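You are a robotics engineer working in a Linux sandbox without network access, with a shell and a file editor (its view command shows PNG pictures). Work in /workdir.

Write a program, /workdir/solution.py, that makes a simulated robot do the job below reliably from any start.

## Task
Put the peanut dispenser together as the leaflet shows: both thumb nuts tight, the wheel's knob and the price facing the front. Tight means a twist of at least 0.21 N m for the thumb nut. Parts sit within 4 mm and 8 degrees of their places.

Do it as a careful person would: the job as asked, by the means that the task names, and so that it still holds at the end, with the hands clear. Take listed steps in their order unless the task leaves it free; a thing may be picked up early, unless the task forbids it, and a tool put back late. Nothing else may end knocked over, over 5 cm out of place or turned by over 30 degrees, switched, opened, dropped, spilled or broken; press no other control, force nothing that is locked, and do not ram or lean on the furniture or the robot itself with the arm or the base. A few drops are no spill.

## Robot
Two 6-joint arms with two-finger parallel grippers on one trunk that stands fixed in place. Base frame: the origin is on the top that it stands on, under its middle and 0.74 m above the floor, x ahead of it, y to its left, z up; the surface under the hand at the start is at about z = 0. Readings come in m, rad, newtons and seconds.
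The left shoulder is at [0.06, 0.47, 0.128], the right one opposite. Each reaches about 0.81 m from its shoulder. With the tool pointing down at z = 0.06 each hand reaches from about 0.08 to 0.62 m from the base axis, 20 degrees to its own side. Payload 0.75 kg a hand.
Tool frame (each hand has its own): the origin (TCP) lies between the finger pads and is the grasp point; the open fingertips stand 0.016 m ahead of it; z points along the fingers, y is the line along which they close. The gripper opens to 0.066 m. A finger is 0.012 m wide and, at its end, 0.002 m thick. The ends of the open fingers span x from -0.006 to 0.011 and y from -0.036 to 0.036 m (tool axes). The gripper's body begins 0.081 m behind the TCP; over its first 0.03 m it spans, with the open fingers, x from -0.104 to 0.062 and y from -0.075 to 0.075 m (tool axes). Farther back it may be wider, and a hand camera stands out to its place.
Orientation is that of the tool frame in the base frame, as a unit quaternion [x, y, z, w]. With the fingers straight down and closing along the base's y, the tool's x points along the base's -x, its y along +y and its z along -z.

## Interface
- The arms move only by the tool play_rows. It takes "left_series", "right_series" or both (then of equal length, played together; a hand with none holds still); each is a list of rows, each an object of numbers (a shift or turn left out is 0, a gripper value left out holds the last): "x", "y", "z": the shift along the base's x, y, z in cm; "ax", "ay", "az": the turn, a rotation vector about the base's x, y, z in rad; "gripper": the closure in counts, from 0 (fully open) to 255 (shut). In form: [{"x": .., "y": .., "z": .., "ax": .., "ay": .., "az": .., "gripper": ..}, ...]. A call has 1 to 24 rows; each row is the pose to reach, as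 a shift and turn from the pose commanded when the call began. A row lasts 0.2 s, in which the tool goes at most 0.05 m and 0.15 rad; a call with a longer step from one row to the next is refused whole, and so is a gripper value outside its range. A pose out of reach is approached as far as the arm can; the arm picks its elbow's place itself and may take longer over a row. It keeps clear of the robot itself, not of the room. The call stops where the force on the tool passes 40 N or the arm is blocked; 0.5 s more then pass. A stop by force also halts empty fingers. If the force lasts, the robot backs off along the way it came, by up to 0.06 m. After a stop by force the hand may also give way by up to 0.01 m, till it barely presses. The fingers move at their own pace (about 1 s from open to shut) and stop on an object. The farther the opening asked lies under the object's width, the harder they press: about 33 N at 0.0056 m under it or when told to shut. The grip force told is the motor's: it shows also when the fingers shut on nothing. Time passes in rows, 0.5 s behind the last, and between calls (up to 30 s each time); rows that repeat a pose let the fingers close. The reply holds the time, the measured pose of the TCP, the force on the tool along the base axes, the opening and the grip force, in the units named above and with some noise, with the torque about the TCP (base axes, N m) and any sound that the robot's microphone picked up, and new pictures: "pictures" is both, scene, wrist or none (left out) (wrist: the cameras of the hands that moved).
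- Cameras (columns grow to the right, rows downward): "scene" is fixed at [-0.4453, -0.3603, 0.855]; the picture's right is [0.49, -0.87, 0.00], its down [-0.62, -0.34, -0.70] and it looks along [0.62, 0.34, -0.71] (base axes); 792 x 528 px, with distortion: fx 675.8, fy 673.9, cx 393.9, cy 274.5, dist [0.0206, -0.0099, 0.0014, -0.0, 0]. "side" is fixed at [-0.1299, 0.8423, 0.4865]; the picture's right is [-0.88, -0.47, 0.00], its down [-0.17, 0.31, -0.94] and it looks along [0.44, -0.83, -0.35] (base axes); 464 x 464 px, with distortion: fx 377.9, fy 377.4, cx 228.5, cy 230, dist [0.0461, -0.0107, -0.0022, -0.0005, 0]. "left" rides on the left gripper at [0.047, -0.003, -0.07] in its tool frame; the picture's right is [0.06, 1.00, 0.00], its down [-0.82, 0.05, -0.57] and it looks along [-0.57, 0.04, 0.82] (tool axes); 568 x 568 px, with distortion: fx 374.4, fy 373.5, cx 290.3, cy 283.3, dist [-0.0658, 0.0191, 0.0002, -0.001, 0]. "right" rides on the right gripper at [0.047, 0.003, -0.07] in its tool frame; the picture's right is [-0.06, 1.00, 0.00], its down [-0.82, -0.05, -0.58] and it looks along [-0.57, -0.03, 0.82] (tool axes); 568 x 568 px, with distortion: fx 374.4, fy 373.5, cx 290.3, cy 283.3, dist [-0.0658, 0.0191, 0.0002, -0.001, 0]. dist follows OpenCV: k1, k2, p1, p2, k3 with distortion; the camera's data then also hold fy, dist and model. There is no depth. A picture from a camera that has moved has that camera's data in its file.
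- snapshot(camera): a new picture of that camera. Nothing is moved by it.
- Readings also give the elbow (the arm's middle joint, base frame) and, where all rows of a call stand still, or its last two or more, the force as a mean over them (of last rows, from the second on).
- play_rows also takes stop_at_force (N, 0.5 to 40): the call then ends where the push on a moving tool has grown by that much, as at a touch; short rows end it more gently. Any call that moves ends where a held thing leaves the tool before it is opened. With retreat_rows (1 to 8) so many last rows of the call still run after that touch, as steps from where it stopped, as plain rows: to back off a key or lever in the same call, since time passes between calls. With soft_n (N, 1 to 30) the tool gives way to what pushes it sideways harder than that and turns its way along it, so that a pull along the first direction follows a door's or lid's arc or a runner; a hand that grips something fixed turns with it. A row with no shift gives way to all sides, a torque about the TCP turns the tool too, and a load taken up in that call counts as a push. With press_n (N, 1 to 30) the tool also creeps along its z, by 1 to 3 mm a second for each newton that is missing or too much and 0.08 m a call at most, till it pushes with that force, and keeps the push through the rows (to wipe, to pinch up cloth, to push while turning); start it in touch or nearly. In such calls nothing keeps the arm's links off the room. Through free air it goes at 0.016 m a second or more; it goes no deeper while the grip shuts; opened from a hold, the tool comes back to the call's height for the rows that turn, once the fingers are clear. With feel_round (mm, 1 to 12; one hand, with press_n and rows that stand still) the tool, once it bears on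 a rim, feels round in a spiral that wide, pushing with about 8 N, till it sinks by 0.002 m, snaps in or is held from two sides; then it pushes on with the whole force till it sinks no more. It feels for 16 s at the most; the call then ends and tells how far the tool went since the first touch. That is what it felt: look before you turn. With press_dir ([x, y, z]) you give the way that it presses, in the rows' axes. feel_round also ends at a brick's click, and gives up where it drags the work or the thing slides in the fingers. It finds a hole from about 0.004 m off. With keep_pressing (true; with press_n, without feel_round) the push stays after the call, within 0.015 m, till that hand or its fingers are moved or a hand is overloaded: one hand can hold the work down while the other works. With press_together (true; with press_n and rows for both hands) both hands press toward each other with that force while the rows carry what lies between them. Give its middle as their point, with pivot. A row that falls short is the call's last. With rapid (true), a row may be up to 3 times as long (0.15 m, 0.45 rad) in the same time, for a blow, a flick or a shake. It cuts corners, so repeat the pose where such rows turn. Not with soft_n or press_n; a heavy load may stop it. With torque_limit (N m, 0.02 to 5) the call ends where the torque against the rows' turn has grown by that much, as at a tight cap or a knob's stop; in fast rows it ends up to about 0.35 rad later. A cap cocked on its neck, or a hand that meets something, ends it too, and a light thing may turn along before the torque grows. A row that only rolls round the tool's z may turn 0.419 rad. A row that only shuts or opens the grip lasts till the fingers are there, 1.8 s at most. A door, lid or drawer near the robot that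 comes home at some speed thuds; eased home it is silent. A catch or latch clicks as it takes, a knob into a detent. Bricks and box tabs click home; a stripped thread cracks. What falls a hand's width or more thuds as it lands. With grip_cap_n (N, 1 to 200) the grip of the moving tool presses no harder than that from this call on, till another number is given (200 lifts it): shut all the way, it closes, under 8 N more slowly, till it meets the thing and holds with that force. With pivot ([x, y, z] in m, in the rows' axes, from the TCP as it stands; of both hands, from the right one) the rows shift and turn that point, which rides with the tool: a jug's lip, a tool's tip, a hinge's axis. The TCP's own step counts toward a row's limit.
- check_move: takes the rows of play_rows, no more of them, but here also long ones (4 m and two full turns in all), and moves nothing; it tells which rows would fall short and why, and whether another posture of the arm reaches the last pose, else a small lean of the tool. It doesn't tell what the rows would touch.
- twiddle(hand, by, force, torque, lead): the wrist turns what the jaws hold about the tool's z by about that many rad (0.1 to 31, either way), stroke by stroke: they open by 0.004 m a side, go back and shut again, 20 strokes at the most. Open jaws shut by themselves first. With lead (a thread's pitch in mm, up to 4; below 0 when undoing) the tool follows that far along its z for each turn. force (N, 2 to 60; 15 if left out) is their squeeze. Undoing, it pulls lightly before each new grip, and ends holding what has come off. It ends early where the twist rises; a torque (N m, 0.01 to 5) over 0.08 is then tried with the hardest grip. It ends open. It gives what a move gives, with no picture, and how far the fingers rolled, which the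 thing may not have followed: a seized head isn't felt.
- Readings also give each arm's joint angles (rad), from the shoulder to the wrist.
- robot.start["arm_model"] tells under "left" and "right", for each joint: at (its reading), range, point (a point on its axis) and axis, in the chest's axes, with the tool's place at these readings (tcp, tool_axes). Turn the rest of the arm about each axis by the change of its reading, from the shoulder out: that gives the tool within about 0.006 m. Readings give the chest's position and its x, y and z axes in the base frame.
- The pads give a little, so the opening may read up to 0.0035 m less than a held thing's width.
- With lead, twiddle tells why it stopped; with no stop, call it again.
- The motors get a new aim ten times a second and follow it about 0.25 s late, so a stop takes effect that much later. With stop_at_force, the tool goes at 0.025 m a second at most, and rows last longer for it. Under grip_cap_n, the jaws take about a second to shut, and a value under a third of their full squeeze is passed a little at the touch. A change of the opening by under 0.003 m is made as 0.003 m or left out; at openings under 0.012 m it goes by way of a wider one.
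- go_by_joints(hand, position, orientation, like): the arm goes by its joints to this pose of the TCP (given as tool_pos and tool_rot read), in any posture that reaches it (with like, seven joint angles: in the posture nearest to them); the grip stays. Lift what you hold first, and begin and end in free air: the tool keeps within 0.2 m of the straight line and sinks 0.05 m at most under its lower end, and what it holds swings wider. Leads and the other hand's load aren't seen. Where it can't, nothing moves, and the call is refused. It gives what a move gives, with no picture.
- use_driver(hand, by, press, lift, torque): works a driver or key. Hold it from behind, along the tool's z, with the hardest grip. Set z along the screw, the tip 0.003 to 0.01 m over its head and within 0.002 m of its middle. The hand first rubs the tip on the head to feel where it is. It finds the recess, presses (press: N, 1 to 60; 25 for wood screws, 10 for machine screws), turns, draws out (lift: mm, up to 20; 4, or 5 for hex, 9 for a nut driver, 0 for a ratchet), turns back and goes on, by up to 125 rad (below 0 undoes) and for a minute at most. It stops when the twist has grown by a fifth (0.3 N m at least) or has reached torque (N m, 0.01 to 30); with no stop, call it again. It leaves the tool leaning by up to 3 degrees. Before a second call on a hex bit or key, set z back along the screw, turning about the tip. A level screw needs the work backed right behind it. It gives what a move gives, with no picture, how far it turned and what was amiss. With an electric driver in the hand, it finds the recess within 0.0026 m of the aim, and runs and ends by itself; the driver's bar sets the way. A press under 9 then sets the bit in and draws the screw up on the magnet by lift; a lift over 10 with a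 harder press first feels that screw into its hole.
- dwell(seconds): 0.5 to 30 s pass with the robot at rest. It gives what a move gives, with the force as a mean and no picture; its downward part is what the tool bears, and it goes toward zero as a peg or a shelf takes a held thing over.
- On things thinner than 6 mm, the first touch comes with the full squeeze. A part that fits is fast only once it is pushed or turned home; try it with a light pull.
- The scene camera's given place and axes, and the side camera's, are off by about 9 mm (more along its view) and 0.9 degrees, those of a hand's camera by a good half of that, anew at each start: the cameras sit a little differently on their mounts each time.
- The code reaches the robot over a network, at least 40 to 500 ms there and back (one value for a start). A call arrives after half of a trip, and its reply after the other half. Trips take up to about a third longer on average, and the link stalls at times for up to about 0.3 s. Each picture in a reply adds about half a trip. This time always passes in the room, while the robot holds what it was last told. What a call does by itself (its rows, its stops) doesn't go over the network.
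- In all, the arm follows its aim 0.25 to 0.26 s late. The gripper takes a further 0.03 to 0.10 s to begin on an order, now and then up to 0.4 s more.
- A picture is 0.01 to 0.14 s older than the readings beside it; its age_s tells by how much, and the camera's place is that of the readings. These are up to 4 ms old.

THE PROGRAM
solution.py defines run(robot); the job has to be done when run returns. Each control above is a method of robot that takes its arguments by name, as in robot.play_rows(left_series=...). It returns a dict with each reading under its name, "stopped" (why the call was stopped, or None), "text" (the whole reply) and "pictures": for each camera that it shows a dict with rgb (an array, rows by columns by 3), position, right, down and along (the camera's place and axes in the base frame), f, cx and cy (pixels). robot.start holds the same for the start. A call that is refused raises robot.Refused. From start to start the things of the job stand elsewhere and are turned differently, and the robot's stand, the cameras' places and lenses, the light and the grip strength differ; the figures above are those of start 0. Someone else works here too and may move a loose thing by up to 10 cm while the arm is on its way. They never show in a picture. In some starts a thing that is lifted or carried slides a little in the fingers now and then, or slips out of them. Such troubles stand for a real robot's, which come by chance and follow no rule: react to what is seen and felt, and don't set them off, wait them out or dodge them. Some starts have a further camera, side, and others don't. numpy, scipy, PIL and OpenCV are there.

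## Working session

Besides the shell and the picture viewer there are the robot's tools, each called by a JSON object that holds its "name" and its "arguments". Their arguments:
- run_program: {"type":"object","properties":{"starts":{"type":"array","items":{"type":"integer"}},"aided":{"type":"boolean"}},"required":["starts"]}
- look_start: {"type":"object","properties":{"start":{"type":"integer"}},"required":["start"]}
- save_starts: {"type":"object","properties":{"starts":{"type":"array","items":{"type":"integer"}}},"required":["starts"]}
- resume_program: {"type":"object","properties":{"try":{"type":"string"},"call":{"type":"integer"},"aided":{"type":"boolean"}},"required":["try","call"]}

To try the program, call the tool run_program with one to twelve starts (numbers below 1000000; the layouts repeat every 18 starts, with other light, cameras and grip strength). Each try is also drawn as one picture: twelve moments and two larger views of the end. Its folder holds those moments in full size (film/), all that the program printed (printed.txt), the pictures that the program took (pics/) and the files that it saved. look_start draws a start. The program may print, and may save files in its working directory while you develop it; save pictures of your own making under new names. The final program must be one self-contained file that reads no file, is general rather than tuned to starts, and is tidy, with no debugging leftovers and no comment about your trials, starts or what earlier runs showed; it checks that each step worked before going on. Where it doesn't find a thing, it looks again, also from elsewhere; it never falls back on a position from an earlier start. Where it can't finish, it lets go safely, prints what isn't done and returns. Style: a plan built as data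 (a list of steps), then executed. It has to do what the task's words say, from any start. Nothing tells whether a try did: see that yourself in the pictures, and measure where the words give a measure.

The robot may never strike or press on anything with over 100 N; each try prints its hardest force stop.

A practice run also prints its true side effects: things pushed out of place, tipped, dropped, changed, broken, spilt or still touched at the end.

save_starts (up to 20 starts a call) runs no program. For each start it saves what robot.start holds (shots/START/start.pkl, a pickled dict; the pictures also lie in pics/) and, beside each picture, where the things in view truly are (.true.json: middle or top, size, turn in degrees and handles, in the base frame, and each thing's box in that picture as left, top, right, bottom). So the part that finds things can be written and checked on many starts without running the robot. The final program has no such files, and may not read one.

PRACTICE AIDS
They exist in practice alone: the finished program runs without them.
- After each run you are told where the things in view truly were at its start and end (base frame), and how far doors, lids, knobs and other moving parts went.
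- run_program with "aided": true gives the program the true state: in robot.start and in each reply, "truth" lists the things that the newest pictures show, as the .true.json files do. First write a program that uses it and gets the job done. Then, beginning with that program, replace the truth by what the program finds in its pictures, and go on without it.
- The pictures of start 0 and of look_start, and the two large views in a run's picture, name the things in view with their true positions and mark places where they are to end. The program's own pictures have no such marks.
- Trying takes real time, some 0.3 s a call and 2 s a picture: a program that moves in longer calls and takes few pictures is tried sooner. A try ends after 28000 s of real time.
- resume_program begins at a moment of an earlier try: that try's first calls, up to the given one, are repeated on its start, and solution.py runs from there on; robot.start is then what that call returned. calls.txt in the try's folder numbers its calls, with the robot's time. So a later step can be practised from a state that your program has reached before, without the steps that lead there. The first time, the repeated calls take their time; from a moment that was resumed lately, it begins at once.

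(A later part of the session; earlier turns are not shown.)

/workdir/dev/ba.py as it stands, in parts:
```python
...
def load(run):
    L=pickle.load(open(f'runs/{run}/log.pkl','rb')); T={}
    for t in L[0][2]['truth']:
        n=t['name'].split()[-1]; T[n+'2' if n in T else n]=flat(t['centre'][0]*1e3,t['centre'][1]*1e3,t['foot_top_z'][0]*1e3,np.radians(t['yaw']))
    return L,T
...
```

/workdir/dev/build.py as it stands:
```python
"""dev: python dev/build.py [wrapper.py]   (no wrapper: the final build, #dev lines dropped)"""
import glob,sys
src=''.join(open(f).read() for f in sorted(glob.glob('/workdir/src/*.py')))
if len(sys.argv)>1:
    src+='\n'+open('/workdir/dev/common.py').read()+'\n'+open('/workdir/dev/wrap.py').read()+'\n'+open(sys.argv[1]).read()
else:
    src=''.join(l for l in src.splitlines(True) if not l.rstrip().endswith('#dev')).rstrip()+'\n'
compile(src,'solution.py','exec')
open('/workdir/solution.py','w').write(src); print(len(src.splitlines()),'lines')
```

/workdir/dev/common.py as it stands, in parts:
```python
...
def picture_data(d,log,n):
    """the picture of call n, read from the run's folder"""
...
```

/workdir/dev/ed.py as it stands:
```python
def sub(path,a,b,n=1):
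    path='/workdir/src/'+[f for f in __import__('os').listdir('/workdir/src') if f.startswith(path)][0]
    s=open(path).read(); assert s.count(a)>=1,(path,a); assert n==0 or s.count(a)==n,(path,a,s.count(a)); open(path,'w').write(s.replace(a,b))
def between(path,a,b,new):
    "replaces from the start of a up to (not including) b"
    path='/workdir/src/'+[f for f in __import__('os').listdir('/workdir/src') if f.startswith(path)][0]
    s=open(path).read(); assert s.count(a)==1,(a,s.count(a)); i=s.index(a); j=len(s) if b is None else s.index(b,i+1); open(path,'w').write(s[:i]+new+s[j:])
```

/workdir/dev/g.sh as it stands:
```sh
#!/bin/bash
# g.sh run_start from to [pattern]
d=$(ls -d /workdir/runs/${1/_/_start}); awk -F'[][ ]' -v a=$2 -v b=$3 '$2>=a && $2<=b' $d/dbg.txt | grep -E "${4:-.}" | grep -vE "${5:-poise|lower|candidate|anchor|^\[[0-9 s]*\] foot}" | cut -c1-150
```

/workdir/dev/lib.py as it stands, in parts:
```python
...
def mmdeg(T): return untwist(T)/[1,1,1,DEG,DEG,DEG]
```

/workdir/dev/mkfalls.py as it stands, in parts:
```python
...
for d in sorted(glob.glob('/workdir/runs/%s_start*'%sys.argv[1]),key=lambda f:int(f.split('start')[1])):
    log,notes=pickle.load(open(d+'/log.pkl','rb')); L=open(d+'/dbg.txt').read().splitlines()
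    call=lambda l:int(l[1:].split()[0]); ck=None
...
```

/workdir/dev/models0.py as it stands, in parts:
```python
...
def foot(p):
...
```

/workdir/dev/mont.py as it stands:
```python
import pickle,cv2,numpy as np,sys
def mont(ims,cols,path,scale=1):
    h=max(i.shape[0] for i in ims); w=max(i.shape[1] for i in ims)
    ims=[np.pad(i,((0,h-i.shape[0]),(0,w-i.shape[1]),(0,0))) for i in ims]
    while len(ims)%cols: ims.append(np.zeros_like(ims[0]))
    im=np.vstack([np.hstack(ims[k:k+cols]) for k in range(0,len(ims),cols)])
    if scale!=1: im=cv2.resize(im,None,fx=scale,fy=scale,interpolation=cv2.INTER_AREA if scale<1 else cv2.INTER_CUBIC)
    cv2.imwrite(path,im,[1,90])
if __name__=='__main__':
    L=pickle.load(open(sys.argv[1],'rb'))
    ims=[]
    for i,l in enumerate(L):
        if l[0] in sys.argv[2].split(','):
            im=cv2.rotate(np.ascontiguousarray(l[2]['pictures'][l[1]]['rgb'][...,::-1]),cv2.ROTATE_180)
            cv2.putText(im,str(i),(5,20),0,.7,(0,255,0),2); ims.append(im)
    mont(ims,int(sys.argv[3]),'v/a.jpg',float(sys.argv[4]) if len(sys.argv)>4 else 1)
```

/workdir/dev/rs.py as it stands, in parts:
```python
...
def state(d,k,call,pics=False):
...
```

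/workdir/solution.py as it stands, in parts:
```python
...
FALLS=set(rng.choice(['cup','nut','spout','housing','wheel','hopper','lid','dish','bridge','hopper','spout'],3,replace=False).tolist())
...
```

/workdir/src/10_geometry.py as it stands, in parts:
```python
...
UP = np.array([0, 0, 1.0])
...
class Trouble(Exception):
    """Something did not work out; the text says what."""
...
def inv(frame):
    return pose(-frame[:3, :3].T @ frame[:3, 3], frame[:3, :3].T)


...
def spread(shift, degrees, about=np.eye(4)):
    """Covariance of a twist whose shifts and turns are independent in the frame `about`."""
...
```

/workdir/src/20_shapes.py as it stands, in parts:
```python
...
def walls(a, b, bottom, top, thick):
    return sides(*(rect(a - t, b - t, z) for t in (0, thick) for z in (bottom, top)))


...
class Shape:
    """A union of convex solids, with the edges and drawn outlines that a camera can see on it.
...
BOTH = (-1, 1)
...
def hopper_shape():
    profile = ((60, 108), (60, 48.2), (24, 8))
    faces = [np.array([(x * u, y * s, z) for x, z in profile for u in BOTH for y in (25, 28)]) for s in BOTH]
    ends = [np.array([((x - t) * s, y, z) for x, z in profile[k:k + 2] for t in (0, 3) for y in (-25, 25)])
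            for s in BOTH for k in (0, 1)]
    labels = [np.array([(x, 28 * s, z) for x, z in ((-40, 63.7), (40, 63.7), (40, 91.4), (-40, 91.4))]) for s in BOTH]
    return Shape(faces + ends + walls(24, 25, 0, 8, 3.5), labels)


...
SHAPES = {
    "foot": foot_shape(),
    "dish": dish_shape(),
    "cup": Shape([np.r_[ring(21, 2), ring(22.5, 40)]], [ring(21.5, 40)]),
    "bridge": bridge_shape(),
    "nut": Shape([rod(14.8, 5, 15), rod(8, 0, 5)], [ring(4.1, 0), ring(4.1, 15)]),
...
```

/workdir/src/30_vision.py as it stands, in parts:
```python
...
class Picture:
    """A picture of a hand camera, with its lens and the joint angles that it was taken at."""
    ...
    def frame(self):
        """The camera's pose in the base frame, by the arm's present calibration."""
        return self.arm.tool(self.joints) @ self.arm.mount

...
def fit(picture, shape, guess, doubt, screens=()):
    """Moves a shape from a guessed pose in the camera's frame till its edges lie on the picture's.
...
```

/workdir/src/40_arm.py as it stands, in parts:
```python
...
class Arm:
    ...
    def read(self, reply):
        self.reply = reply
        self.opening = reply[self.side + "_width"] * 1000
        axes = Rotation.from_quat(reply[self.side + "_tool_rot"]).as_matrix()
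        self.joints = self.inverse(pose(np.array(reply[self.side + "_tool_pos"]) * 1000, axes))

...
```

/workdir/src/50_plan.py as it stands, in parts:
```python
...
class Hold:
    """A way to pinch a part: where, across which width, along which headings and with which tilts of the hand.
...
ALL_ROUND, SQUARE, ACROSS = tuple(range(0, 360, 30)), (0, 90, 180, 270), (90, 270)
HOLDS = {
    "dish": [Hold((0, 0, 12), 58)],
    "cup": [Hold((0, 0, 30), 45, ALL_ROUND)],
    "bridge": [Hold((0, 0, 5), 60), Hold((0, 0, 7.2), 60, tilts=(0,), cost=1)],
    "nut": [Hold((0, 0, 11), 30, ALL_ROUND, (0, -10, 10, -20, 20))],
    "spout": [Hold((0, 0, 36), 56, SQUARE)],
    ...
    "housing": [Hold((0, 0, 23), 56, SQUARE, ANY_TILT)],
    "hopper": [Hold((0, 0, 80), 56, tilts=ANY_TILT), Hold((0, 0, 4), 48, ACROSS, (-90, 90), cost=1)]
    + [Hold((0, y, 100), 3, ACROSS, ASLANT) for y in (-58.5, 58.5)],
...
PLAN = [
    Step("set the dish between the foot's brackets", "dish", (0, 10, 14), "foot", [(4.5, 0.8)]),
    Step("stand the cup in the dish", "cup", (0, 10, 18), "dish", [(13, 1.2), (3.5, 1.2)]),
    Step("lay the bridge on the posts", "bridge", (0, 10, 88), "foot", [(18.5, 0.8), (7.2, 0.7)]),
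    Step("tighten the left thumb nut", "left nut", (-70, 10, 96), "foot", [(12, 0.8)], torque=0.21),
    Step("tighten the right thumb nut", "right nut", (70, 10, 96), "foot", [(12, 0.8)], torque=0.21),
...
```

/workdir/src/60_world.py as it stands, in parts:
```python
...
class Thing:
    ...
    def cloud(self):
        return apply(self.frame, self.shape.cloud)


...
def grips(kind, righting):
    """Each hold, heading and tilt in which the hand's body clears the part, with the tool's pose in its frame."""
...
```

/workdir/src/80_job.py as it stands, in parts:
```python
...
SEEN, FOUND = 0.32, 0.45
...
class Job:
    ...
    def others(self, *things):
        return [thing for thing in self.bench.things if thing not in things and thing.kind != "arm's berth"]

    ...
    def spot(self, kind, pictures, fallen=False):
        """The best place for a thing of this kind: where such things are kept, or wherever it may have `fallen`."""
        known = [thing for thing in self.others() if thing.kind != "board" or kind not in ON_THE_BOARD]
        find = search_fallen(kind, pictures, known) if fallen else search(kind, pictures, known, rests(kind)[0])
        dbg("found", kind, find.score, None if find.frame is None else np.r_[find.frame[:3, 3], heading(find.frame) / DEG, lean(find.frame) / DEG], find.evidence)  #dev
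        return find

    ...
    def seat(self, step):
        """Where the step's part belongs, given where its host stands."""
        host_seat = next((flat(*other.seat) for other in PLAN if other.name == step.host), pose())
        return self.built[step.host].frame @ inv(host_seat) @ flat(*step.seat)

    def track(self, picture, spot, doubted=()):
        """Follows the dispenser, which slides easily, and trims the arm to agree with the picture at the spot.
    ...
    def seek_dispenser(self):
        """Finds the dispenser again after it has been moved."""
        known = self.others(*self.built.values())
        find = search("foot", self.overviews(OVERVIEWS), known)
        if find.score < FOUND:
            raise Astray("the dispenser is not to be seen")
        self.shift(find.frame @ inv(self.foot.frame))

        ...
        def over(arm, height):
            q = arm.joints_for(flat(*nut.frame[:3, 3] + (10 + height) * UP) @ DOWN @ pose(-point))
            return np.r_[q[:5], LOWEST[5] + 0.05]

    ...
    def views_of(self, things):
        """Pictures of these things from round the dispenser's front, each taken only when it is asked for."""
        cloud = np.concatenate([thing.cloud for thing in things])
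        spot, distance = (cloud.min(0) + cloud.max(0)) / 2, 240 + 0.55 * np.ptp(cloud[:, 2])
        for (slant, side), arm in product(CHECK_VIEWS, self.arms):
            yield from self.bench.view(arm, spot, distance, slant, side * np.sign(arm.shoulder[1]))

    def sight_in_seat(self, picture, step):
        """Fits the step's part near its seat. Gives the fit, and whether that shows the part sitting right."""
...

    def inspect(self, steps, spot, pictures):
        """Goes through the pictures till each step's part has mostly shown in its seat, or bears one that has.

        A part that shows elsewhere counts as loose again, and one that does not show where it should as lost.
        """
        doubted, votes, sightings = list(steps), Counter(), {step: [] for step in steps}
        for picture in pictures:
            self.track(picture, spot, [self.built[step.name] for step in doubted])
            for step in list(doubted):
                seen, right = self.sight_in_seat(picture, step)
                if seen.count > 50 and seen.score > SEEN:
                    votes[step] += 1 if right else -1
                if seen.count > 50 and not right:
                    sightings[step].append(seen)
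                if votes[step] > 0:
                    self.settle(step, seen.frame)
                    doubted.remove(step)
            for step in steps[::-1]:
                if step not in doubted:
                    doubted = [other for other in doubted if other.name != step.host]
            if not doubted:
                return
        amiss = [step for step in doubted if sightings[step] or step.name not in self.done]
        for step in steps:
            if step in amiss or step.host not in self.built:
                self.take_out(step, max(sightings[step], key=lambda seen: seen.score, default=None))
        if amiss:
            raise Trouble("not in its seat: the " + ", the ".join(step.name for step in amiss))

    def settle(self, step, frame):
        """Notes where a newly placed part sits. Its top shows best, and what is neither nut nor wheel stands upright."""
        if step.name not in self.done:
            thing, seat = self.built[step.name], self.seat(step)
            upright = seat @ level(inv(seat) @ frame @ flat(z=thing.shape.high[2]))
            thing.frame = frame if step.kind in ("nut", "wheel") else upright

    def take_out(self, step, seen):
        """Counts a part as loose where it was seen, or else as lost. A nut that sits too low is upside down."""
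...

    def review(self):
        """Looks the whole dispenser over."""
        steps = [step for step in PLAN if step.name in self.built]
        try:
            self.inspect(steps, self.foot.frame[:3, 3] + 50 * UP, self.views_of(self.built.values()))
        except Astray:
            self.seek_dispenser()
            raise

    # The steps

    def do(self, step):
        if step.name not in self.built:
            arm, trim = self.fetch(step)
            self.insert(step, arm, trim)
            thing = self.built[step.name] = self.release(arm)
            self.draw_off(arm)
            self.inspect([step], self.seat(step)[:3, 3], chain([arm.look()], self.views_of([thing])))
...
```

View /workdir/v/a.jpg

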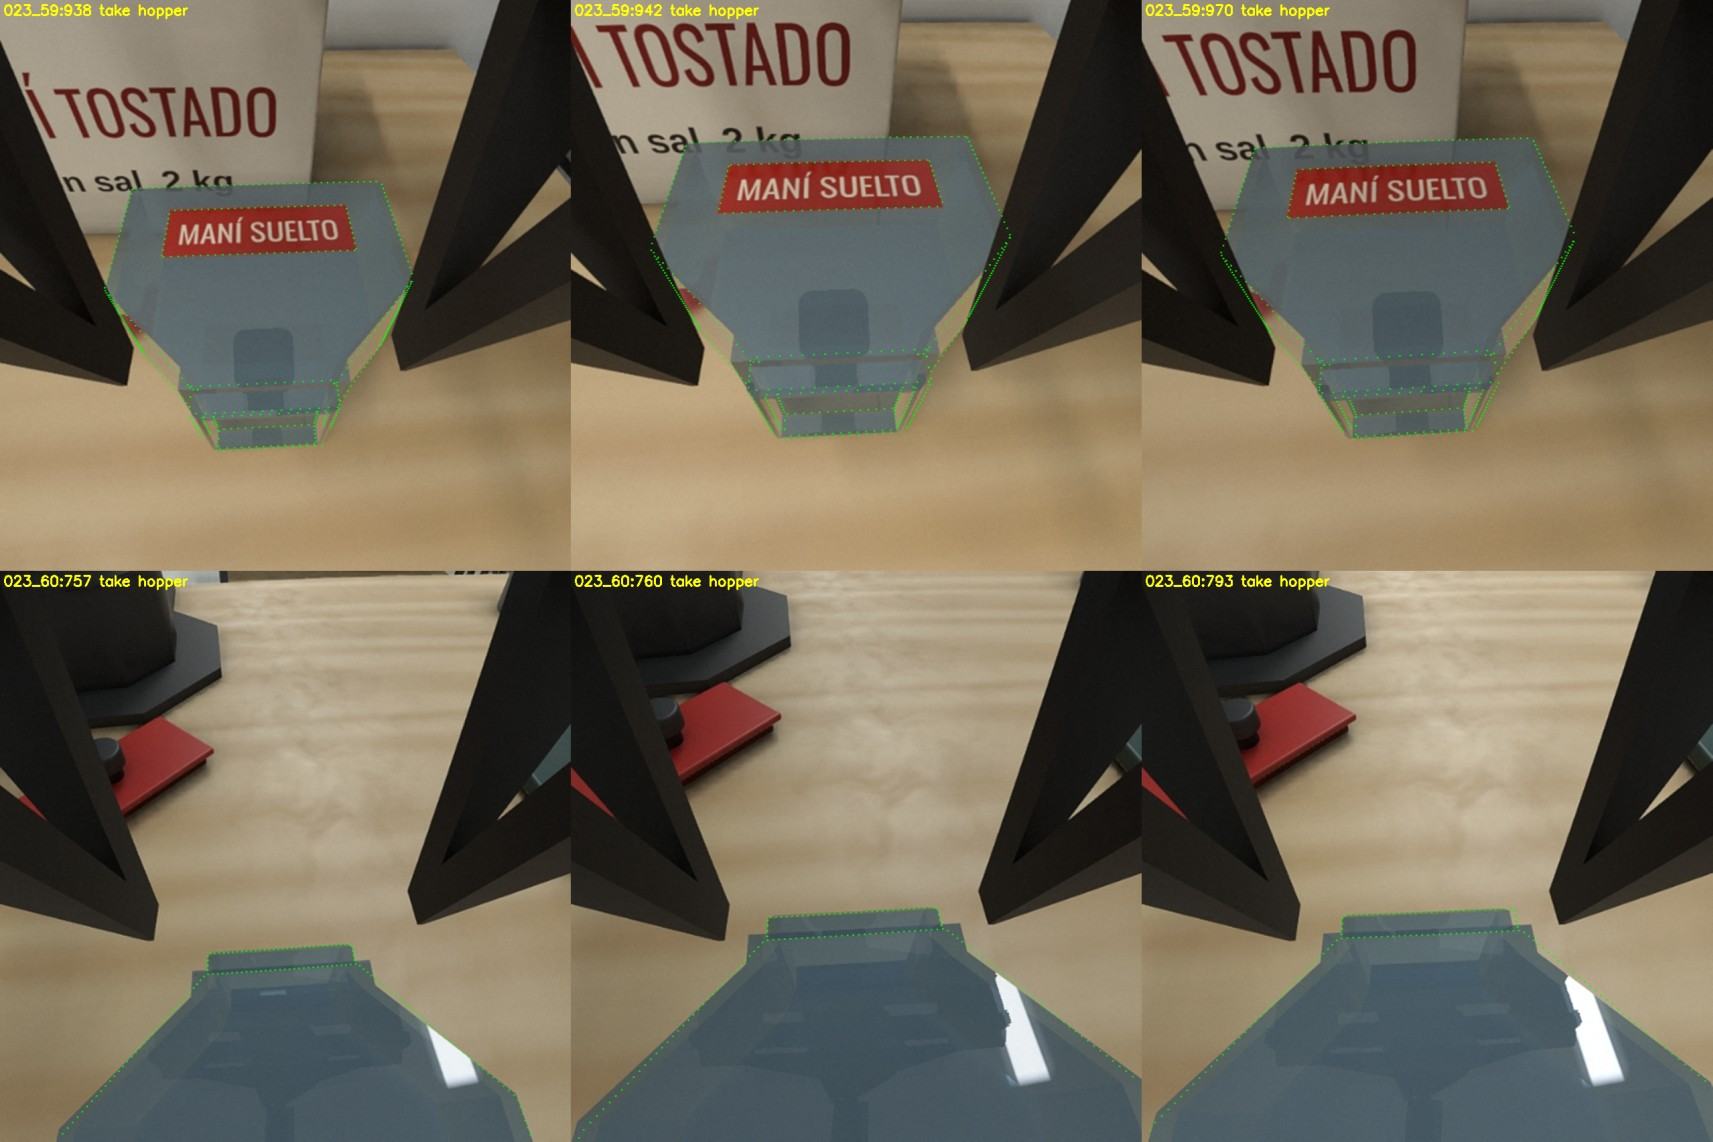

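```bash
cd /workdir && grep -H -E "FETCH (hopper|lid|plate)|FELL|found (hopper|plate|lid)" runs/023_start*/dbg.txt | sed 's#runs/023_start##; s#/dbg.txt##' | grep -vE "^[0-9]+:\[(2|3|4|5)[0-9] " | grep -E "hopper|plate|lid" | cut -c1-130; cat dev/lib.py dev/rs.py dev/w_main.py dev/w_fall.py
```

```text
49:[964 1746s] FETCH hopper hopper right tilt 0 [2.16, 1.49] [140.   0.]
49:[990 1786s] FELL hopper [ 437.8  -247.28   50.21]
49:[1004 1820s] found hopper 0.68 [ 414.26 -281.99   32.31  -46.4    85.17] 683.38
49:[1011 1867s] found hopper 0.58 [ 414.87 -281.48   30.68  -46.69   84.09] 892.69
49:[1011 1867s] FETCH hopper hopper right tilt 45 [6.05] [ 440. -270.]
49:[1054 1962s] FETCH hopper hopper right tilt 0 [2.56, 1.49] [140.   0.]
49:[1092 2020s] FETCH hopper hopper left tilt 30 [1.0, 1.54] None
49:[1145 2102s] FETCH lid lid right tilt 0 [2.85, 1.4] [140.   0.]
49:[1165 2154s] found lid 0.91 [ 299.73 -346.72    0.     92.25    0.  ] 496.83
49:[1172 2173s] found lid 0.82 [ 301.11 -347.27    0.     91.97    0.  ] 539.65
49:[1172 2173s] FETCH lid lid right tilt 0 [2.88, 1.4] [140.   0.]
49:[1206 2241s] found lid 0.91 [ 296.43 -346.8     0.     87.75    0.  ] 499.40
49:[1213 2259s] found lid 0.81 [ 297.83 -346.59    0.     87.51    0.  ] 527.24
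49:[1213 2259s] FETCH lid lid right tilt 0 [2.88, 1.4] [140.   0.]
49:[1249 2314s] FETCH lid lid left tilt 40 [1.0] None
49:[1305 2422s] FETCH plate plate left tilt 40 [1.43, 3.07] None
50:[863 1618s] FETCH hopper hopper right tilt 20 [0.71] None
50:[920 1717s] FETCH lid lid right tilt 30 [0.88] None
50:[942 1752s] FELL lid [ 317.13 -472.12   91.15]
50:[955 1786s] found lid 0.88 [ 315.47 -464.66    0.     46.84    0.  ] 481.03
50:[962 1804s] found lid 0.83 [ 316.42 -464.5     0.     46.96    0.  ] 545.00
50:[962 1804s] FETCH lid lid right tilt 30 [0.87] None
50:[1008 1882s] FETCH plate plate left tilt 30 [1.63, 3.14] None
51:[982 1856s] FETCH hopper hopper right tilt 40 [1.04, 1.52] None
51:[1001 1912s] found hopper 0.65 [ 432.11 -162.88   28.     -1.24   90.  ] 646.73
51:[1008 1961s] found hopper 0.57 [ 432.04 -163.46   28.     -1.33   90.  ] 448.80
51:[1008 1961s] FETCH hopper hopper right tilt 35 [6.12] [ 440. -210.]
51:[1048 2060s] FETCH hopper hopper right tilt 30 [1.33, 1.53] None
51:[1105 2155s] FETCH lid lid right tilt 50 [1.25, 1.74] None
51:[1150 2233s] FETCH plate plate left tilt 30 [1.51, 3.03] None
52:[786 1504s] FETCH hopper hopper right tilt 20 [0.58] None
52:[855 1609s] FETCH lid lid right tilt 30 [0.75] None
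52:[915 1729s] FETCH plate plate left tilt 30 [1.57, 3.08] None
53:[935 2001s] FETCH hopper hopper right tilt 20 [0.78] None
53:[979 2075s] FETCH lid lid right tilt 30 [0.84] None
53:[1037 2196s] FETCH plate plate left tilt 30 [1.58, 3.12] None
54:[835 1534s] FETCH hopper hopper right tilt 20 [0.6] None
54:[883 1614s] FETCH lid lid right tilt 50 [1.25, 1.47] None
54:[913 1671s] FELL lid [ 280.66 -353.81  123.02]
54:[926 1705s] found lid 0.90 [ 218.28 -410.1     0.    119.98    0.  ] 484.20
54:[934 1724s] found lid 0.85 [ 218.66 -410.16    0.    119.95    0.  ] 528.98
54:[934 1724s] FETCH lid lid right tilt 30 [0.91] None
54:[993 1823s] FETCH plate plate left tilt 40 [1.54, 3.05] None
55:[1049 2017s] FETCH hopper hopper right tilt 40 [1.18, 2.12] None
55:[1160 2176s] FETCH lid lid right tilt 40 [1.43, 1.66] None
55:[1184 2224s] FELL lid [ 426.5  -343.77   82.5 ]
55:[1198 2263s] found lid 0.89 [ 419.06 -343.01    0.     23.96    0.  ] 481.65
55:[1205 2282s] found lid 0.80 [ 418.85 -343.48    0.     23.93    0.  ] 504.23
55:[1205 2282s] FETCH lid lid right tilt 50 [1.25, 1.66] None
55:[1327 2460s] FETCH plate plate left tilt 40 [1.49, 3.01] None
56:[768 1504s] FETCH hopper hopper right tilt 20 [0.7] None
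56:[820 1591s] FETCH lid lid right tilt 30 [0.86] None
56:[844 1643s] FELL lid [ 254.81 -510.43   87.36]
56:[857 1675s] found lid 0.80 [ 222.03 -530.72    0.     72.7     0.  ] 405.26
56:[865 1696s] found lid 0.82 [ 221.15 -529.74    0.     72.48    0.  ] 467.29
56:[865 1696s] FETCH lid lid right tilt 30 [0.87] None
56:[909 1785s] FETCH plate plate left tilt 40 [1.51, 3.02] None
57:[982 1736s] FETCH hopper hopper right tilt 20 [0.59] None
57:[1031 1812s] FETCH lid lid right tilt 30 [0.76] None
57:[1088 1907s] FETCH plate plate left tilt 30 [1.58, 3.22] None
58:[950 1951s] FETCH hopper hopper right tilt 20 [0.6] None
58:[994 2028s] FETCH lid lid right tilt 30 [0.79] None
58:[1042 2124s] FETCH plate plate left tilt 30 [1.54, 3.06] None
59:[865 1678s] FETCH hopper hopper right tilt 40 [1.07, 1.54] None
59:[888 1721s] FELL hopper [ 358.2  -393.53   75.31]
59:[900 1754s] found hopper 0.68 [ 397.26 -421.13   28.     87.4    90.  ] 780.81
59:[907 1803s] found hopper 0.53 [ 398.03 -421.14   28.     87.35   90.  ] 532.00
59:[929 1875s] found hopper 0.58 [ 397.93 -421.17   28.     87.37   90.  ] 529.89
59:[936 1922s] found hopper 0.59 [ 397.99 -420.97   28.     87.88   90.  ] 630.29
59:[936 1922s] FETCH hopper hopper right tilt -90 [7.56] [ 410. -276.]
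59:[965 1999s] FETCH hopper hopper right tilt -90 [7.57] [ 410. -276.]
59:[990 2046s] FETCH hopper hopper right tilt -90 [7.57] [ 410. -276.]
59:[1015 2092s] FETCH hopper hopper right tilt -90 [7.58] [ 410. -276.]
59:[1044 2143s] FETCH hopper hopper right tilt -90 [7.58] [ 410. -276.]
60:[708 1442s] FETCH hopper hopper right tilt 20 [0.69] None
60:[729 1480s] FELL hopper [ 393.41 -320.16   64.44]
60:[747 1534s] found hopper 0.71 [ 380.13 -353.54   28.     86.34   90.  ] 782.17
60:[754 1582s] found hopper 0.61 [ 380.06 -353.66   28.     86.26   90.  ] 593.99
60:[754 1582s] FETCH hopper hopper right tilt 90 [7.56] [ 380. -276.]
60:[787 1685s] FETCH hopper hopper right tilt 90 [7.57] [ 380. -276.]
60:[827 1772s] FETCH hopper hopper right tilt 90 [7.56] [ 380. -276.]
60:[866 1872s] FETCH hopper hopper right tilt 90 [7.57] [ 380. -276.]
60:[890 1948s] found hopper 0.71 [ 347.16 -287.44   28.     87.31   90.  ] 755.23
60:[897 1997s] found hopper 0.62 [ 346.43 -287.1    28.     87.33   90.  ] 465.05
60:[897 1997s] FETCH hopper hopper right tilt 90 [7.56] [ 350. -246.]
"""dev: load src/*.py as one module namespace"""
import glob,os,sys,pickle,time
os.environ['OMP_NUM_THREADS']='1'; os.environ['OPENBLAS_NUM_THREADS']='1'
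for f in sorted(glob.glob('/workdir/src/*.py')):
    exec(compile(open(f).read(),f,'exec'))
np.set_printoptions(precision=2,suppress=True,linewidth=170)
exec(open('/workdir/dev/common.py').read())
sys.path.insert(0,'/workdir/dev')
from mont import mont
def dbg(*a): print(*[('%.2f'%x if isinstance(x,float) else x) for x in a])
def mmdeg(T): return untwist(T)/[1,1,1,DEG,DEG,DEG]
# state(run, checkpoint, call) -> job with arms at that call
exec(open('/workdir/dev/lib.py').read())
exec(open('/workdir/dev/wrap.py').read().replace('def dbg','def _dbg').replace('def note','def _note'))
def note(*a): pass
def state(d,k,call,pics=False):
    log,notes=load_run(d) if pics else pickle.load(open(d+'/log.pkl','rb'))
    class R:
        Refused=KeyError
    robot=R(); robot.start=log[0][3]
    job=restore(robot,d+'/ck%d.pkl'%k)
    rep=[l for l in log if l[0]<=call and 'left_width' in l[3]][-1][3]
    for a in job.arms: a.read(rep); a.aim=a.joints.copy()
    return job,log,notes
RESUME=None
real_run=run
def run(robot):
    global PROXY, Job
    robot=PROXY=Proxy(robot)
    try:
        if RESUME:
            job=restore(robot,RESUME); job.survey=lambda:None; Job=lambda robot:job
        real_run(robot)
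        dbg('END','real %.0fs'%(time.time()-robot.t0),'cpu %.0fs'%time.process_time())
    except Exception as e:
        import traceback; dbg(traceback.format_exc()); print('CRASHED',repr(e))
    finally: robot.save()
# dev experiment: the whole job, with three parts let fall on purpose
rng=np.random.default_rng(int(time.time()*1000)%100000)
FALLS=set(rng.choice(['cup','nut','spout','housing','wheel','hopper','lid','dish','bridge','hopper','spout'],3,replace=False).tolist())
plain_sweep=Arm.sweep
def sweep(self,q):
    far=norm((self.tool(q)-self.tool())[:3,3])
    if self.load and self.load.kind in FALLS and far>40:
        FALLS.discard(self.load.kind)
        share=min(1,rng.uniform(15,60)/far) if rng.random()<0.75 else rng.uniform(0.2,0.8)
        self.play([self.aim+(q-self.aim)*share],0.5,closure=0,rest=2)
        dbg('FELL',self.load.kind,carried(self).frame[:3,3])
        raise Stop('let fall')
    plain_sweep(self,q)
Arm.sweep=sweep
RESUME=None
real_run=run
def run(robot):
    global PROXY, Job
    robot=PROXY=Proxy(robot)
    try:
        if RESUME:
            job=restore(robot,RESUME); job.survey=lambda:None; Job=lambda robot:job
        real_run(robot)
        dbg('END','real %.0fs'%(time.time()-robot.t0),'cpu %.0fs'%time.process_time())
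    except Exception as e:
        import traceback; dbg(traceback.format_exc()); print('CRASHED',repr(e))
    finally: robot.save()
```

```bash
cd /workdir && cat dev/common.py | head -60; cat > dev/t30.py <<'EOF'
exec(open('/workdir/dev/lib.py').read())
class A: joints=None
def hop(zc=16.2,zs=48.2,old=False,sx=24,sy=25):
    profile = ((60, 108), (60, zs), (28, zc))
    faces = [np.array([(x * u, y * s, z) for x, z in profile for u in BOTH for y in (25, 28)]) for s in BOTH]
    ends = [np.array([((x - t) * s, y, z) for x, z in profile[k:k + 2] for t in (0, 3) for y in (-25, 25)]) for s in BOTH for k in (0, 1)]
    labels = [np.array([(x, 28 * s, z) for x, z in ((-40, 63.7), (40, 63.7), (40, 91.4), (-40, 91.4))]) for s in BOTH]
    return Shape(faces + ends + walls(28,28,8,zc,3)+ walls(sx, sy, 0, 8, 3.5), labels)
items=[]
for d in sorted(glob.glob('/workdir/runs/023_start*')):
    log,notes=pickle.load(open(d+'/log.pkl','rb'))
    for x in notes:
        if x[0]=='take' and x[4][0][0]=='hopper':
            p=Picture(picture_data(d,log,x[1]),A)
            items.append((d[-2:],x[1],p,x[4][0][1]))
print(len(items))
def ev(shape):
    r=[fit(p,shape,f,spread(1,0.5)) for _,_,p,f in items]
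    return np.mean([x.score for x in r]), np.mean([x.score*x.count for x in r]), np.mean([mmdeg(inv(i[3])@x.frame) for i,x in zip(items,r)],0)
print('old',ev(SHAPES['hopper']))
for zc in (13,14,15,16,17,18): print(zc,ev(hop(zc)))
for zs in (47,47.6,49): print('zs',zs,ev(hop(16,zs)))
for sx,sy in ((24,24),(24.5,24.5),(25,25),(23.5,23.5)): print('s',sx,sy,ev(hop(16,48,sx=sx,sy=sy)))
EOF
python dev/t30.py
```

```text
KIND={'catch dish':'dish','measuring cup':'cup','dispenser bridge':'bridge','price plate':'plate','dispenser spout':'spout','wheel housing':'housing','paddle wheel':'wheel','clear hopper':'hopper','hopper lid':'lid','thumb nut':'nut','peanut case':'case','drying board':'board','dispenser leaflet':'leaflet','dispenser foot':'foot'}
def truth_frames(truth):
    out={}
    for t in truth:
        k=KIND.get(t['name'])
        if k is None: continue
        c=np.array(t['centre'])*1000; f=flat(c[0],c[1],t['foot_top_z'][0]*1000,t['yaw']*DEG)
        if k=='wheel': f=f@flat(0,8.5,0)
        if k=='nut': k='nut 2' if 'nut 1' in out else 'nut 1'
        out[k]=f
    return out
def draw(picture,items,scale=2,rotate=True,text=None):
    im=cv2.resize(np.ascontiguousarray(picture.rgb[...,::-1]),None,fx=scale,fy=scale,interpolation=cv2.INTER_CUBIC)
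    cols=[(0,255,0),(255,0,255),(255,255,0),(0,128,255)]
    for i,it in enumerate(items):
        p,px,n=outline(picture,it[0],it[1],it[2] if len(it)>2 else (),500)
        for u in px: cv2.circle(im,tuple((((u+.5)*scale-.5)*8).round().astype(int).tolist()),5,cols[i%4],-1,cv2.LINE_AA,3)
    if rotate: im=cv2.rotate(im,cv2.ROTATE_180)
    if text: cv2.putText(im,text,(5,22),0,.7,(0,255,255),2)
    return im
def layout(n):
    import json,glob
    th={}
    for f in sorted(glob.glob(f'/workdir/shots/{n%18}/pics/*.true.json')):
        for t in json.load(open(f))['things']: th[(t['name'],tuple(t['centre']))]=t
    return truth_frames(list(th.values()))
def load_run(d):
    """-> log with rgb restored, notes"""
    import glob,os
    log,notes=pickle.load(open(d+'/log.pkl','rb'))
    files={c:sorted(glob.glob(d+'/pics/*_%s.png'%c),key=lambda f:int(os.path.basename(f).split('_')[0])) for c in('left','right','scene','side')}
    for n,name,kw,rep in log[::-1]:
        for cam,v in rep['pictures'].items():
            if files[cam]: v['rgb']=np.ascontiguousarray(cv2.imread(files[cam].pop())[...,::-1]); v['call']=n
    return log,notes
def replay(d):
    """-> arms, pictures (uncalibrated), truth frames"""
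    log,notes=load_run(d)
    class R: pass
    robot=R(); robot.start=log[0][3]; arms=[Arm(robot,s) for s in('left','right')]; pics=[]
    for n,name,kw,rep in log[1:]:
        if name=='snapshot':
            robot.snapshot=lambda camera:rep; a=arms[kw['camera']=='right']; p=a.look()
            if p: pics.append(p)
        elif 'left_width' in rep:
            for a in arms:
                if a.side+'_series' in kw or kw.get('hand')==a.side: a.read(rep)
    n=int(d.rstrip('/').split('start')[-1]); TR=layout(n); TR.setdefault('foot',flat(280,-80,0,-np.pi/2))
    return arms,pics,TR
def picture_data(d,log,n):
    """the picture of call n, read from the run's folder"""
    import glob,os
    cam=next(iter([l for l in log if l[0]==n][0][3]['pictures']))
    calls=[l[0] for l in log if cam in l[3]['pictures']]
    files=sorted(glob.glob(d+'/pics/*_%s.png'%cam),key=lambda f:int(os.path.basename(f).split('_')[0]))
    v=dict([l for l in log if l[0]==n][0][3]['pictures'][cam]); v['call']=n
    v['rgb']=np.ascontiguousarray(cv2.imread(files[len(files)-len(calls)+calls.index(n)])[...,::-1]); return v
61
old (np.float64(0.6289051576597027), np.float64(329.67554735246716), array([ 0.  ,  0.03,  0.01,  0.02, -0.01, -0.01]))
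13 (np.float64(0.5804063749210808), np.float64(327.7220302606857), array([ 0.05,  0.02,  0.03, -0.06, -0.04, -0.03]))
14 (np.float64(0.5953058846926786), np.float64(334.12053339865594), array([ 0.05,  0.02,  0.08, -0.2 , -0.06, -0.03]))
15 (np.float64(0.6058659331652565), np.float64(340.4255655773348), array([ 0.04, -0.03,  0.02, -0.28, -0.04, -0.06]))
16 (np.float64(0.6160629622055706), np.float64(342.9180354930737), array([ 0.05, -0.08, -0.21, -0.23, -0.06, -0.07]))
17 (np.float64(0.58657016171711), np.float64(332.80124129993334), array([ 0.04,  0.05, -0.19, -0.14, -0.03, -0.04]))
18 (np.float64(0.5702263423191516), np.float64(322.4286458106396), array([-0.05,  0.11, -0.07,  0.01,  0.08, -0.1 ]))
zs 47 (np.float64(0.599031911626575), np.float64(335.6205124772772), array([-0.  , -0.06, -0.05, -0.06, -0.04, -0.09]))
zs 47.6 (np.float64(0.6119605091280574), np.float64(342.58892361571975), array([ 0.02, -0.06, -0.15, -0.12, -0.05, -0.07]))
zs 49 (np.float64(0.5952708272966244), np.float64(330.0839998328704), array([-0.01, -0.04, -0.18, -0.36, -0.05, -0.03]))
s 24 24 (np.float64(0.591838471331377), np.float64(335.8583631230089), array([ 0.05, -0.12, -0.13, -0.27, -0.08, -0.04]))
s 24.5 24.5 (np.float64(0.5994394221522726), np.float64(346.635643842676), array([ 0.05, -0.26, -0.18, -0.34, -0.06, -0.07]))
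s 25 25 (np.float64(0.6410457305107399), np.float64(336.18062830300045), array([ 0.11, -0.1 , -0.19, -0.2 , -0.09, -0.07]))
s 23.5 23.5 (np.float64(0.5738433086231174), np.float64(319.3055487688025), array([ 0.01,  0.02, -0.12, -0.16, -0.06, -0.09]))
```

```bash
cd /workdir && cat > /tmp/e.py <<'EOF'
exec(open('dev/ed.py').read())
sub('20','profile = ((60, 108), (60, 48.2), (24, 8))','profile = ((60, 108), (60, 48), (28, 16))')
sub('20','return Shape(faces + ends + walls(24, 25, 0, 8, 3.5), labels)','return Shape(faces + ends + walls(28, 28, 8, 16, 3.2) + walls(24.9, 24.9, 0, 8.5, 3.9), labels)')
sub('50','Hold((0, 0, 4), 48, ACROSS, (-90, 90), cost=1)','Hold((0, 0, 5), 56, ACROSS, (-90, 90), cost=1)')
between('80','    def inspect(self','    def settle(self','''    def inspect(self, steps, spot, pictures):
        """Goes through the pictures till each step's part has mostly shown in its seat.

        A part that shows elsewhere counts as loose again, and one that does not show where it should as lost.
        """
        doubted, votes, sightings = list(steps), Counter(), {step: [] for step in steps}
        for picture in pictures:
            self.track(picture, spot, [self.built[step.name] for step in doubted])
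            for step in list(doubted):
                seen, right = self.sight_in_seat(picture, step)
                if seen.count > 50 and seen.score > SEEN:
                    votes[step] += 1 if right else -1
                if seen.count > 50 and not right:
                    sightings[step].append(seen)
                if votes[step] > 0:
                    self.settle(step, seen.frame)
                    doubted.remove(step)
            if not doubted:
                return
        amiss = [step for step in doubted if sightings[step] or step.name not in self.done]
        for step in amiss:
            self.take_out(step, max(sightings[step], key=lambda seen: seen.score, default=None))
        if amiss:
            raise Trouble("not in its seat: the " + ", the ".join(step.name for step in amiss))

''')
between('80','    def review(self','    # The steps','''    def held_fast(self, step):
        """Whether the step is done and its part cannot come out: it is screwed on, or another one stands over it."""
        thing = self.built[step.name]
        low, high = thing.cloud.min(0), thing.cloud.max(0)
        spots = [other.frame[:3, 3] for other in self.others(thing)
                 if other.kind in HOLDS and other.cloud[:, 2].max() > high[2]]
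        return step.name in self.done and (step.torque or any((spot == spot.clip(low, high))[:2].all() for spot in spots))

    def review(self):
        """Looks the dispenser over. If a part is amiss, the next review turns to the one below it."""
        steps = [step for step in PLAN if step.name in self.built and not self.held_fast(step)]
        try:
            self.inspect(steps, self.foot.frame[:3, 3] + 50 * UP, self.views_of(self.built.values()))
        except Astray:
            self.seek_dispenser()
            raise

''')
EOF
python /tmp/e.py && cat dev/ed.py && sed -n '/def restore/,$p' dev/wrap.py && cat > /tmp/t.py <<'EOF'
exec(open('/workdir/dev/rs.py').read())
for k in range(0,15):
    job,log,notes=state('/workdir/runs/023_start56',k,100)
    print(k,list(job.built),'->',[s.name for s in PLAN if s.name in job.built and not job.held_fast(s)])
print([ (h.point,b,t) for h,b,t,g in grips('hopper',True) if abs(t)==90])
EOF
python /tmp/t.py
```

```text
def sub(path,a,b,n=1):
    path='/workdir/src/'+[f for f in __import__('os').listdir('/workdir/src') if f.startswith(path)][0]
    s=open(path).read(); assert s.count(a)>=1,(path,a); assert n==0 or s.count(a)==n,(path,a,s.count(a)); open(path,'w').write(s.replace(a,b))
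def between(path,a,b,new):
    "replaces from the start of a up to (not including) b"
    path='/workdir/src/'+[f for f in __import__('os').listdir('/workdir/src') if f.startswith(path)][0]
    s=open(path).read(); assert s.count(a)==1,(a,s.count(a)); i=s.index(a); j=len(s) if b is None else s.index(b,i+1); open(path,'w').write(s[:i]+new+s[j:])
def restore(robot,path):
    st=pickle.load(open(path,'rb'))
    global Arm
    real=Arm; Arm=lambda robot,side: object.__new__(real)
    init=Bench.__init__; Bench.__init__=lambda s,arms: s.__dict__.update(arms=arms,ceiling=0)
    job=Job(robot); Arm=real; Bench.__init__=init
    for a,d in zip(job.arms,st['arms']): a.trim=pose(); a.hold=a.load=None; a.__dict__.update(d); a.robot=robot; a.drag=np.zeros((2,6)) if np.shape(getattr(a,'drag',0))!=(2,6) else a.drag
    job.bench.things=[Thing(*t) for t in st['things']]; job.loose=[job.bench.things[i] for i in st['loose']]; job.built={n:job.bench.things[i] for n,i in st['built'].items()}; job.foot=job.built['foot']
    job.done=st.get('done',set(job.built)-{'foot'}); job.last_seen=st.get('last_seen',{})
    return job
def record(arm,before,batch): PROXY.moves.append((PROXY.n,arm.side,before,arm.aim.copy(),np.array(batch),arm.joints,arm.load.kind if arm.load else None,arm.reply[arm.side+'_contact_force']))
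0 ['foot'] -> []
1 ['foot'] -> []
2 ['foot', 'dish'] -> ['dish']
3 ['foot', 'dish', 'cup'] -> ['cup']
4 ['foot', 'dish', 'cup', 'bridge'] -> ['bridge']
5 ['foot', 'dish', 'cup', 'bridge', 'left nut'] -> []
6 ['foot', 'dish', 'cup', 'bridge', 'left nut', 'right nut'] -> []
7 ['foot', 'dish', 'cup', 'bridge', 'left nut', 'right nut'] -> []
8 ['foot', 'dish', 'cup', 'bridge', 'left nut', 'right nut', 'spout'] -> ['spout']
9 ['foot', 'dish', 'cup', 'bridge', 'left nut', 'right nut', 'spout', 'housing'] -> ['housing']
10 ['foot', 'dish', 'cup', 'bridge', 'left nut', 'right nut', 'spout', 'housing', 'wheel'] -> ['wheel']
11 ['foot', 'dish', 'cup', 'bridge', 'left nut', 'right nut', 'spout', 'housing', 'wheel', 'hopper'] -> ['hopper']
12 ['foot', 'dish', 'cup', 'bridge', 'left nut', 'right nut', 'spout', 'housing', 'wheel', 'hopper'] -> ['hopper']
13 ['foot', 'dish', 'cup', 'bridge', 'left nut', 'right nut', 'spout', 'housing', 'wheel', 'hopper', 'lid'] -> ['lid']
14 ['foot', 'dish', 'cup', 'bridge', 'left nut', 'right nut', 'spout', 'housing', 'hopper', 'lid', 'plate'] -> ['lid', 'plate']
[((0, 0, 80), 0, -90), ((0, 0, 80), 0, 90), ((0, 0, 80), 180, -90), ((0, 0, 80), 180, 90), ((0, 0, 5), 90, -90), ((0, 0, 5), 90, 90), ((0, 0, 5), 270, -90), ((0, 0, 5), 270, 90)]
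```

```bash
cd /workdir && sed "s#^RESUME=None#RESUME='/workdir/runs/023_start59/ck11.pkl'#" dev/w_main.py > /tmp/w.py && python dev/build.py /tmp/w.py && grep -n "^RESUME" solution.py && grep -n "CHECKPOINT 11" runs/023_start59/dbg.txt
```

```text
2155 lines
2143:RESUME='/workdir/runs/023_start59/ck11.pkl'
1116:[892 1731s] CHECKPOINT 11 hopper call 892 real 2135s cpu 108s
```

{"name": "resume_program", "arguments": {"try": "023_start59", "call": 892}}

```text
start 59: the program ran to its end; ended at 2395 s after 342 calls; force stops 0; side effects: none; picture: runs/024_start59/film.png
truly, at the start (base frame, m): catch dish middle [0.264, 0.258, 0.009], turned 171.0 degrees; measuring cup middle [0.261, 0.13, 0.02], turned 178.0 degrees; dispenser bridge middle [0.385, 0.203, 0.022], turned -84.0 degrees; price plate middle [0.454, 0.211, 0.03], turned -84.0 degrees; dispenser spout middle [0.136, -0.289, 0.021], turned 27.0 degrees; wheel housing middle [0.455, -0.318, 0.025], turned -148.0 degrees; paddle wheel middle [0.265, -0.224, 0.017], turned 51.0 degrees; clear hopper middle [0.345, -0.412, 0.054], turned -94.0 degrees; hopper lid middle [0.495, -0.152, 0.017], turned -45.0 degrees; thumb nut middle [0.213, -0.003, 0.008], turned -2.0 degrees; thumb nut middle [0.154, -0.093, 0.008], turned 176.0 degrees; dispenser foot middle [0.33, -0.03, 0.054], turned -90.0 degrees; drying board middle [0.407, 0.205, 0.009], turned -84.0 degrees; peanut case middle [0.605, -0.36, 0.065], turned -95.0 degrees; dispenser leaflet middle [0.605, 0.148, 0.133], turned -91.0 degrees
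truly, at the end (base frame, m): catch dish middle [0.339, -0.03, 0.023], turned 90.0 degrees; measuring cup middle [0.34, -0.028, 0.038], turned -14.0 degrees; dispenser bridge middle [0.34, -0.03, 0.092], turned -90.0 degrees; price plate middle [0.276, 0.032, 0.038], turned -90.0 degrees; dispenser spout middle [0.34, -0.03, 0.091], turned -90.0 degrees; wheel housing middle [0.341, -0.029, 0.129], turned -90.0 degrees; paddle wheel middle [0.333, -0.029, 0.138], turned -90.0 degrees; clear hopper middle [0.341, -0.029, 0.2], turned -90.0 degrees; hopper lid middle [0.342, -0.028, 0.263], turned -90.0 degrees; thumb nut middle [0.34, 0.04, 0.103], turned -42.0 degrees; thumb nut middle [0.34, -0.1, 0.103], turned 68.0 degrees; drying board middle [0.405, 0.205, 0.009], turned -83.0 degrees; peanut case middle [0.605, -0.36, 0.065], turned -95.0 degrees
The dispenser is put together.
```

```bash
cd /workdir && dev/g.sh 024_59 0 2000 "FETCH|gripped|TROUBLE|ATTEMPT|placed|in hand" | cut -c1-140 | head -50; sed "s#^RESUME=None#RESUME='/workdir/runs/023_start60/ck10.pkl'#" dev/w_main.py > /tmp/w.py && python dev/build.py /tmp/w.py; cp -r src backup/src_024
```

```text
[15 1801s] FETCH hopper hopper right tilt -90 [7.56] [ 410. -276.]
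[35 1860s] gripped 54.40 32.50 [ 0.24  0.   -0.91 -0.    0.    0.  ]
[41 1872s]    in hand 0.49 677 [-3.6  -0.07 -0.93 -0.16  0.65 -0.06]
[53 1888s] FETCH hopper hopper right tilt 35 [6.13] [ 410. -270.]
[74 1925s] gripped 2.20 33.00 [ 0.25 -0.   -0.01 -0.   -0.    0.  ]
[81 1941s]    in hand 0.74 324 [-0.71 -0.06  1.19  0.51  3.71 -0.08]
[95 1960s] FETCH hopper hopper right tilt 40 [1.06, 1.53] None
[118 2006s] gripped 55.10 32.60 [ 1.59 -0.   -0.7   0.    0.   -0.  ]
[127 2033s]    in hand 0.75 590 [-2.73 -0.06  4.9   0.2   0.86  0.15]
[129 2035s]    in hand 0.73 590 [-0.03  0.    0.01  0.01  0.05  0.  ]
[136 2045s] ATTEMPT hopper [0. 0.] [-0.69  1.62 10.53] 6.03 q2 1.39
[137 2045s]    in hand 0.76 590 [ 0.02 -0.   -0.02 -0.01  0.03  0.  ]
[148 2061s] ATTEMPT hopper [0. 0.] [0.22 0.62 2.65] -1.85 q2 1.40
[153 2066s]    in hand 0.79 590 [-0.02  0.    0.01 -0.01 -0.28 -0.01]
[159 2074s] placed hopper 0.81 654 0.57 1.21 [-0.22  0.29  0.8   0.12 -0.34 -0.03]
[159 2074s] FETCH lid lid right tilt 0 [3.29, 2.03] [140.   0.]
[183 2118s] gripped 22.30 33.00 [-0.87  0.    0.04 -0.   -0.   -0.  ]
[189 2136s]    in hand 0.90 128 [ 1.23  0.15 -3.37 -0.45  0.55 -0.43]
[202 2154s] FETCH lid lid right tilt 40 [1.37, 1.78] None
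[233 2209s] gripped 22.30 33.00 [ 0.28 -0.   -1.01  0.    0.   -0.  ]
[242 2238s]    in hand 0.77 141 [-1.33 -0.18  4.31  2.07 -0.53 -1.01]
[246 2243s]    in hand 0.76 141 [ 0.07  0.09 -0.04  0.15 -0.12  0.08]
[250 2249s] ATTEMPT lid [0. 0.] [-1.08  1.82  7.66] 3.16 q2 1.28
[251 2249s]    in hand 0.82 140 [ 0.89  0.17  0.08  0.46 -0.88  0.47]
[254 2254s] ATTEMPT lid [0. 0.] [ 0.   -1.13  2.74] -1.76 q2 1.30
[259 2260s]    in hand 0.82 142 [-0.04 -0.12  0.02  0.12  0.74  0.17]
[266 2270s] placed lid 0.88 249 1.38 -0.01 [ 0.45 -1.26 -0.2   0.1   0.13 -0.08]
[266 2270s] FETCH plate plate left tilt 40 [1.5, 3.02] None
[294 2318s] gripped 4.80 32.70 [ 2.26 -0.   -0.45  0.    0.    0.  ]
[299 2327s]    in hand 0.76 103 [ 0.59  0.04 -0.33  0.05  0.13  0.13]
[301 2329s]    in hand 0.81 103 [ 0.    0.01  0.01  0.06 -0.02  0.02]
[319 2354s] ATTEMPT plate [0. 0.] [ 0.11 -0.52  3.96] -0.54 q2 1.98
[324 2360s]    in hand 0.74 103 [ 0.03  0.05 -0.05 -0.19  0.06 -0.07]
[331 2371s] placed plate 0.97 74 0.24 0.81 [ 0.19 -0.09  0.78  0.05  0.04  0.11]
[340 2389s] placed lid 0.85 220 1.56 0.48 [0.44 1.52 0.21 0.14 0.19 0.29]
[340 2389s] placed plate 0.95 135 0.84 1.89 [ 0.15 -0.8   1.72  0.13 -0.31 -0.24]
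2155 lines
```

{"name": "resume_program", "arguments": {"try": "023_start60", "call": 739}}

```text
start 60: the program ran to its end; ended at 2257 s after 345 calls; force stops 0; side effects: none; picture: runs/025_start60/film.png
truly, at the start (base frame, m): catch dish middle [0.143, 0.197, 0.009], turned 43.0 degrees; measuring cup middle [0.148, 0.033, 0.02], turned 162.0 degrees; dispenser bridge middle [0.306, 0.178, 0.022], turned -87.0 degrees; price plate middle [0.376, 0.181, 0.03], turned -87.0 degrees; dispenser spout middle [0.411, -0.054, 0.021], turned -108.0 degrees; wheel housing middle [0.466, -0.212, 0.025], turned -41.0 degrees; paddle wheel middle [0.216, -0.263, 0.017], turned -177.0 degrees; clear hopper middle [0.369, -0.366, 0.054], turned -93.0 degrees; hopper lid middle [0.233, -0.441, 0.017], turned 131.0 degrees; thumb nut middle [0.164, -0.074, 0.008], turned 34.0 degrees; thumb nut middle [0.106, -0.09, 0.008], turned -132.0 degrees; drying board middle [0.328, 0.179, 0.009], turned -87.0 degrees; dispenser foot middle [0.28, -0.08, 0.054], turned -90.0 degrees; dispenser leaflet middle [0.585, 0.137, 0.133], turned -85.0 degrees; peanut case middle [0.555, -0.41, 0.065], turned -95.0 degrees
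truly, at the end (base frame, m): catch dish middle [0.29, -0.08, 0.023], turned 90.0 degrees; measuring cup middle [0.29, -0.08, 0.038], turned -138.0 degrees; dispenser bridge middle [0.289, -0.079, 0.092], turned -90.0 degrees; price plate middle [0.226, -0.018, 0.038], turned -90.0 degrees; dispenser spout middle [0.289, -0.079, 0.091], turned -90.0 degrees; wheel housing middle [0.29, -0.079, 0.129], turned 90.0 degrees; paddle wheel middle [0.283, -0.079, 0.138], turned -90.0 degrees; clear hopper middle [0.29, -0.079, 0.2], turned -90.0 degrees; hopper lid middle [0.29, -0.079, 0.263], turned -90.0 degrees; thumb nut middle [0.29, -0.01, 0.103], turned 73.0 degrees; thumb nut middle [0.29, -0.15, 0.103], turned 117.0 degrees; peanut case middle [0.555, -0.41, 0.065], turned -95.0 degrees; drying board middle [0.329, 0.179, 0.009], turned -87.0 degrees
While trying to put the lid on the hopper: the lid is not where it was.
While trying to put the lid on the hopper: the right arm stopped: stopped in row 4 (right hand): the held thing left the tool; the commanded pose is now the measured one.
The dispenser is put together.
```

```bash
cd /workdir && python dev/build.py dev/w_main.py && grep -c "FALLS" solution.py; grep -n "^RESUME" solution.py
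```

```text
2155 lines
0
2143:RESUME=None
```

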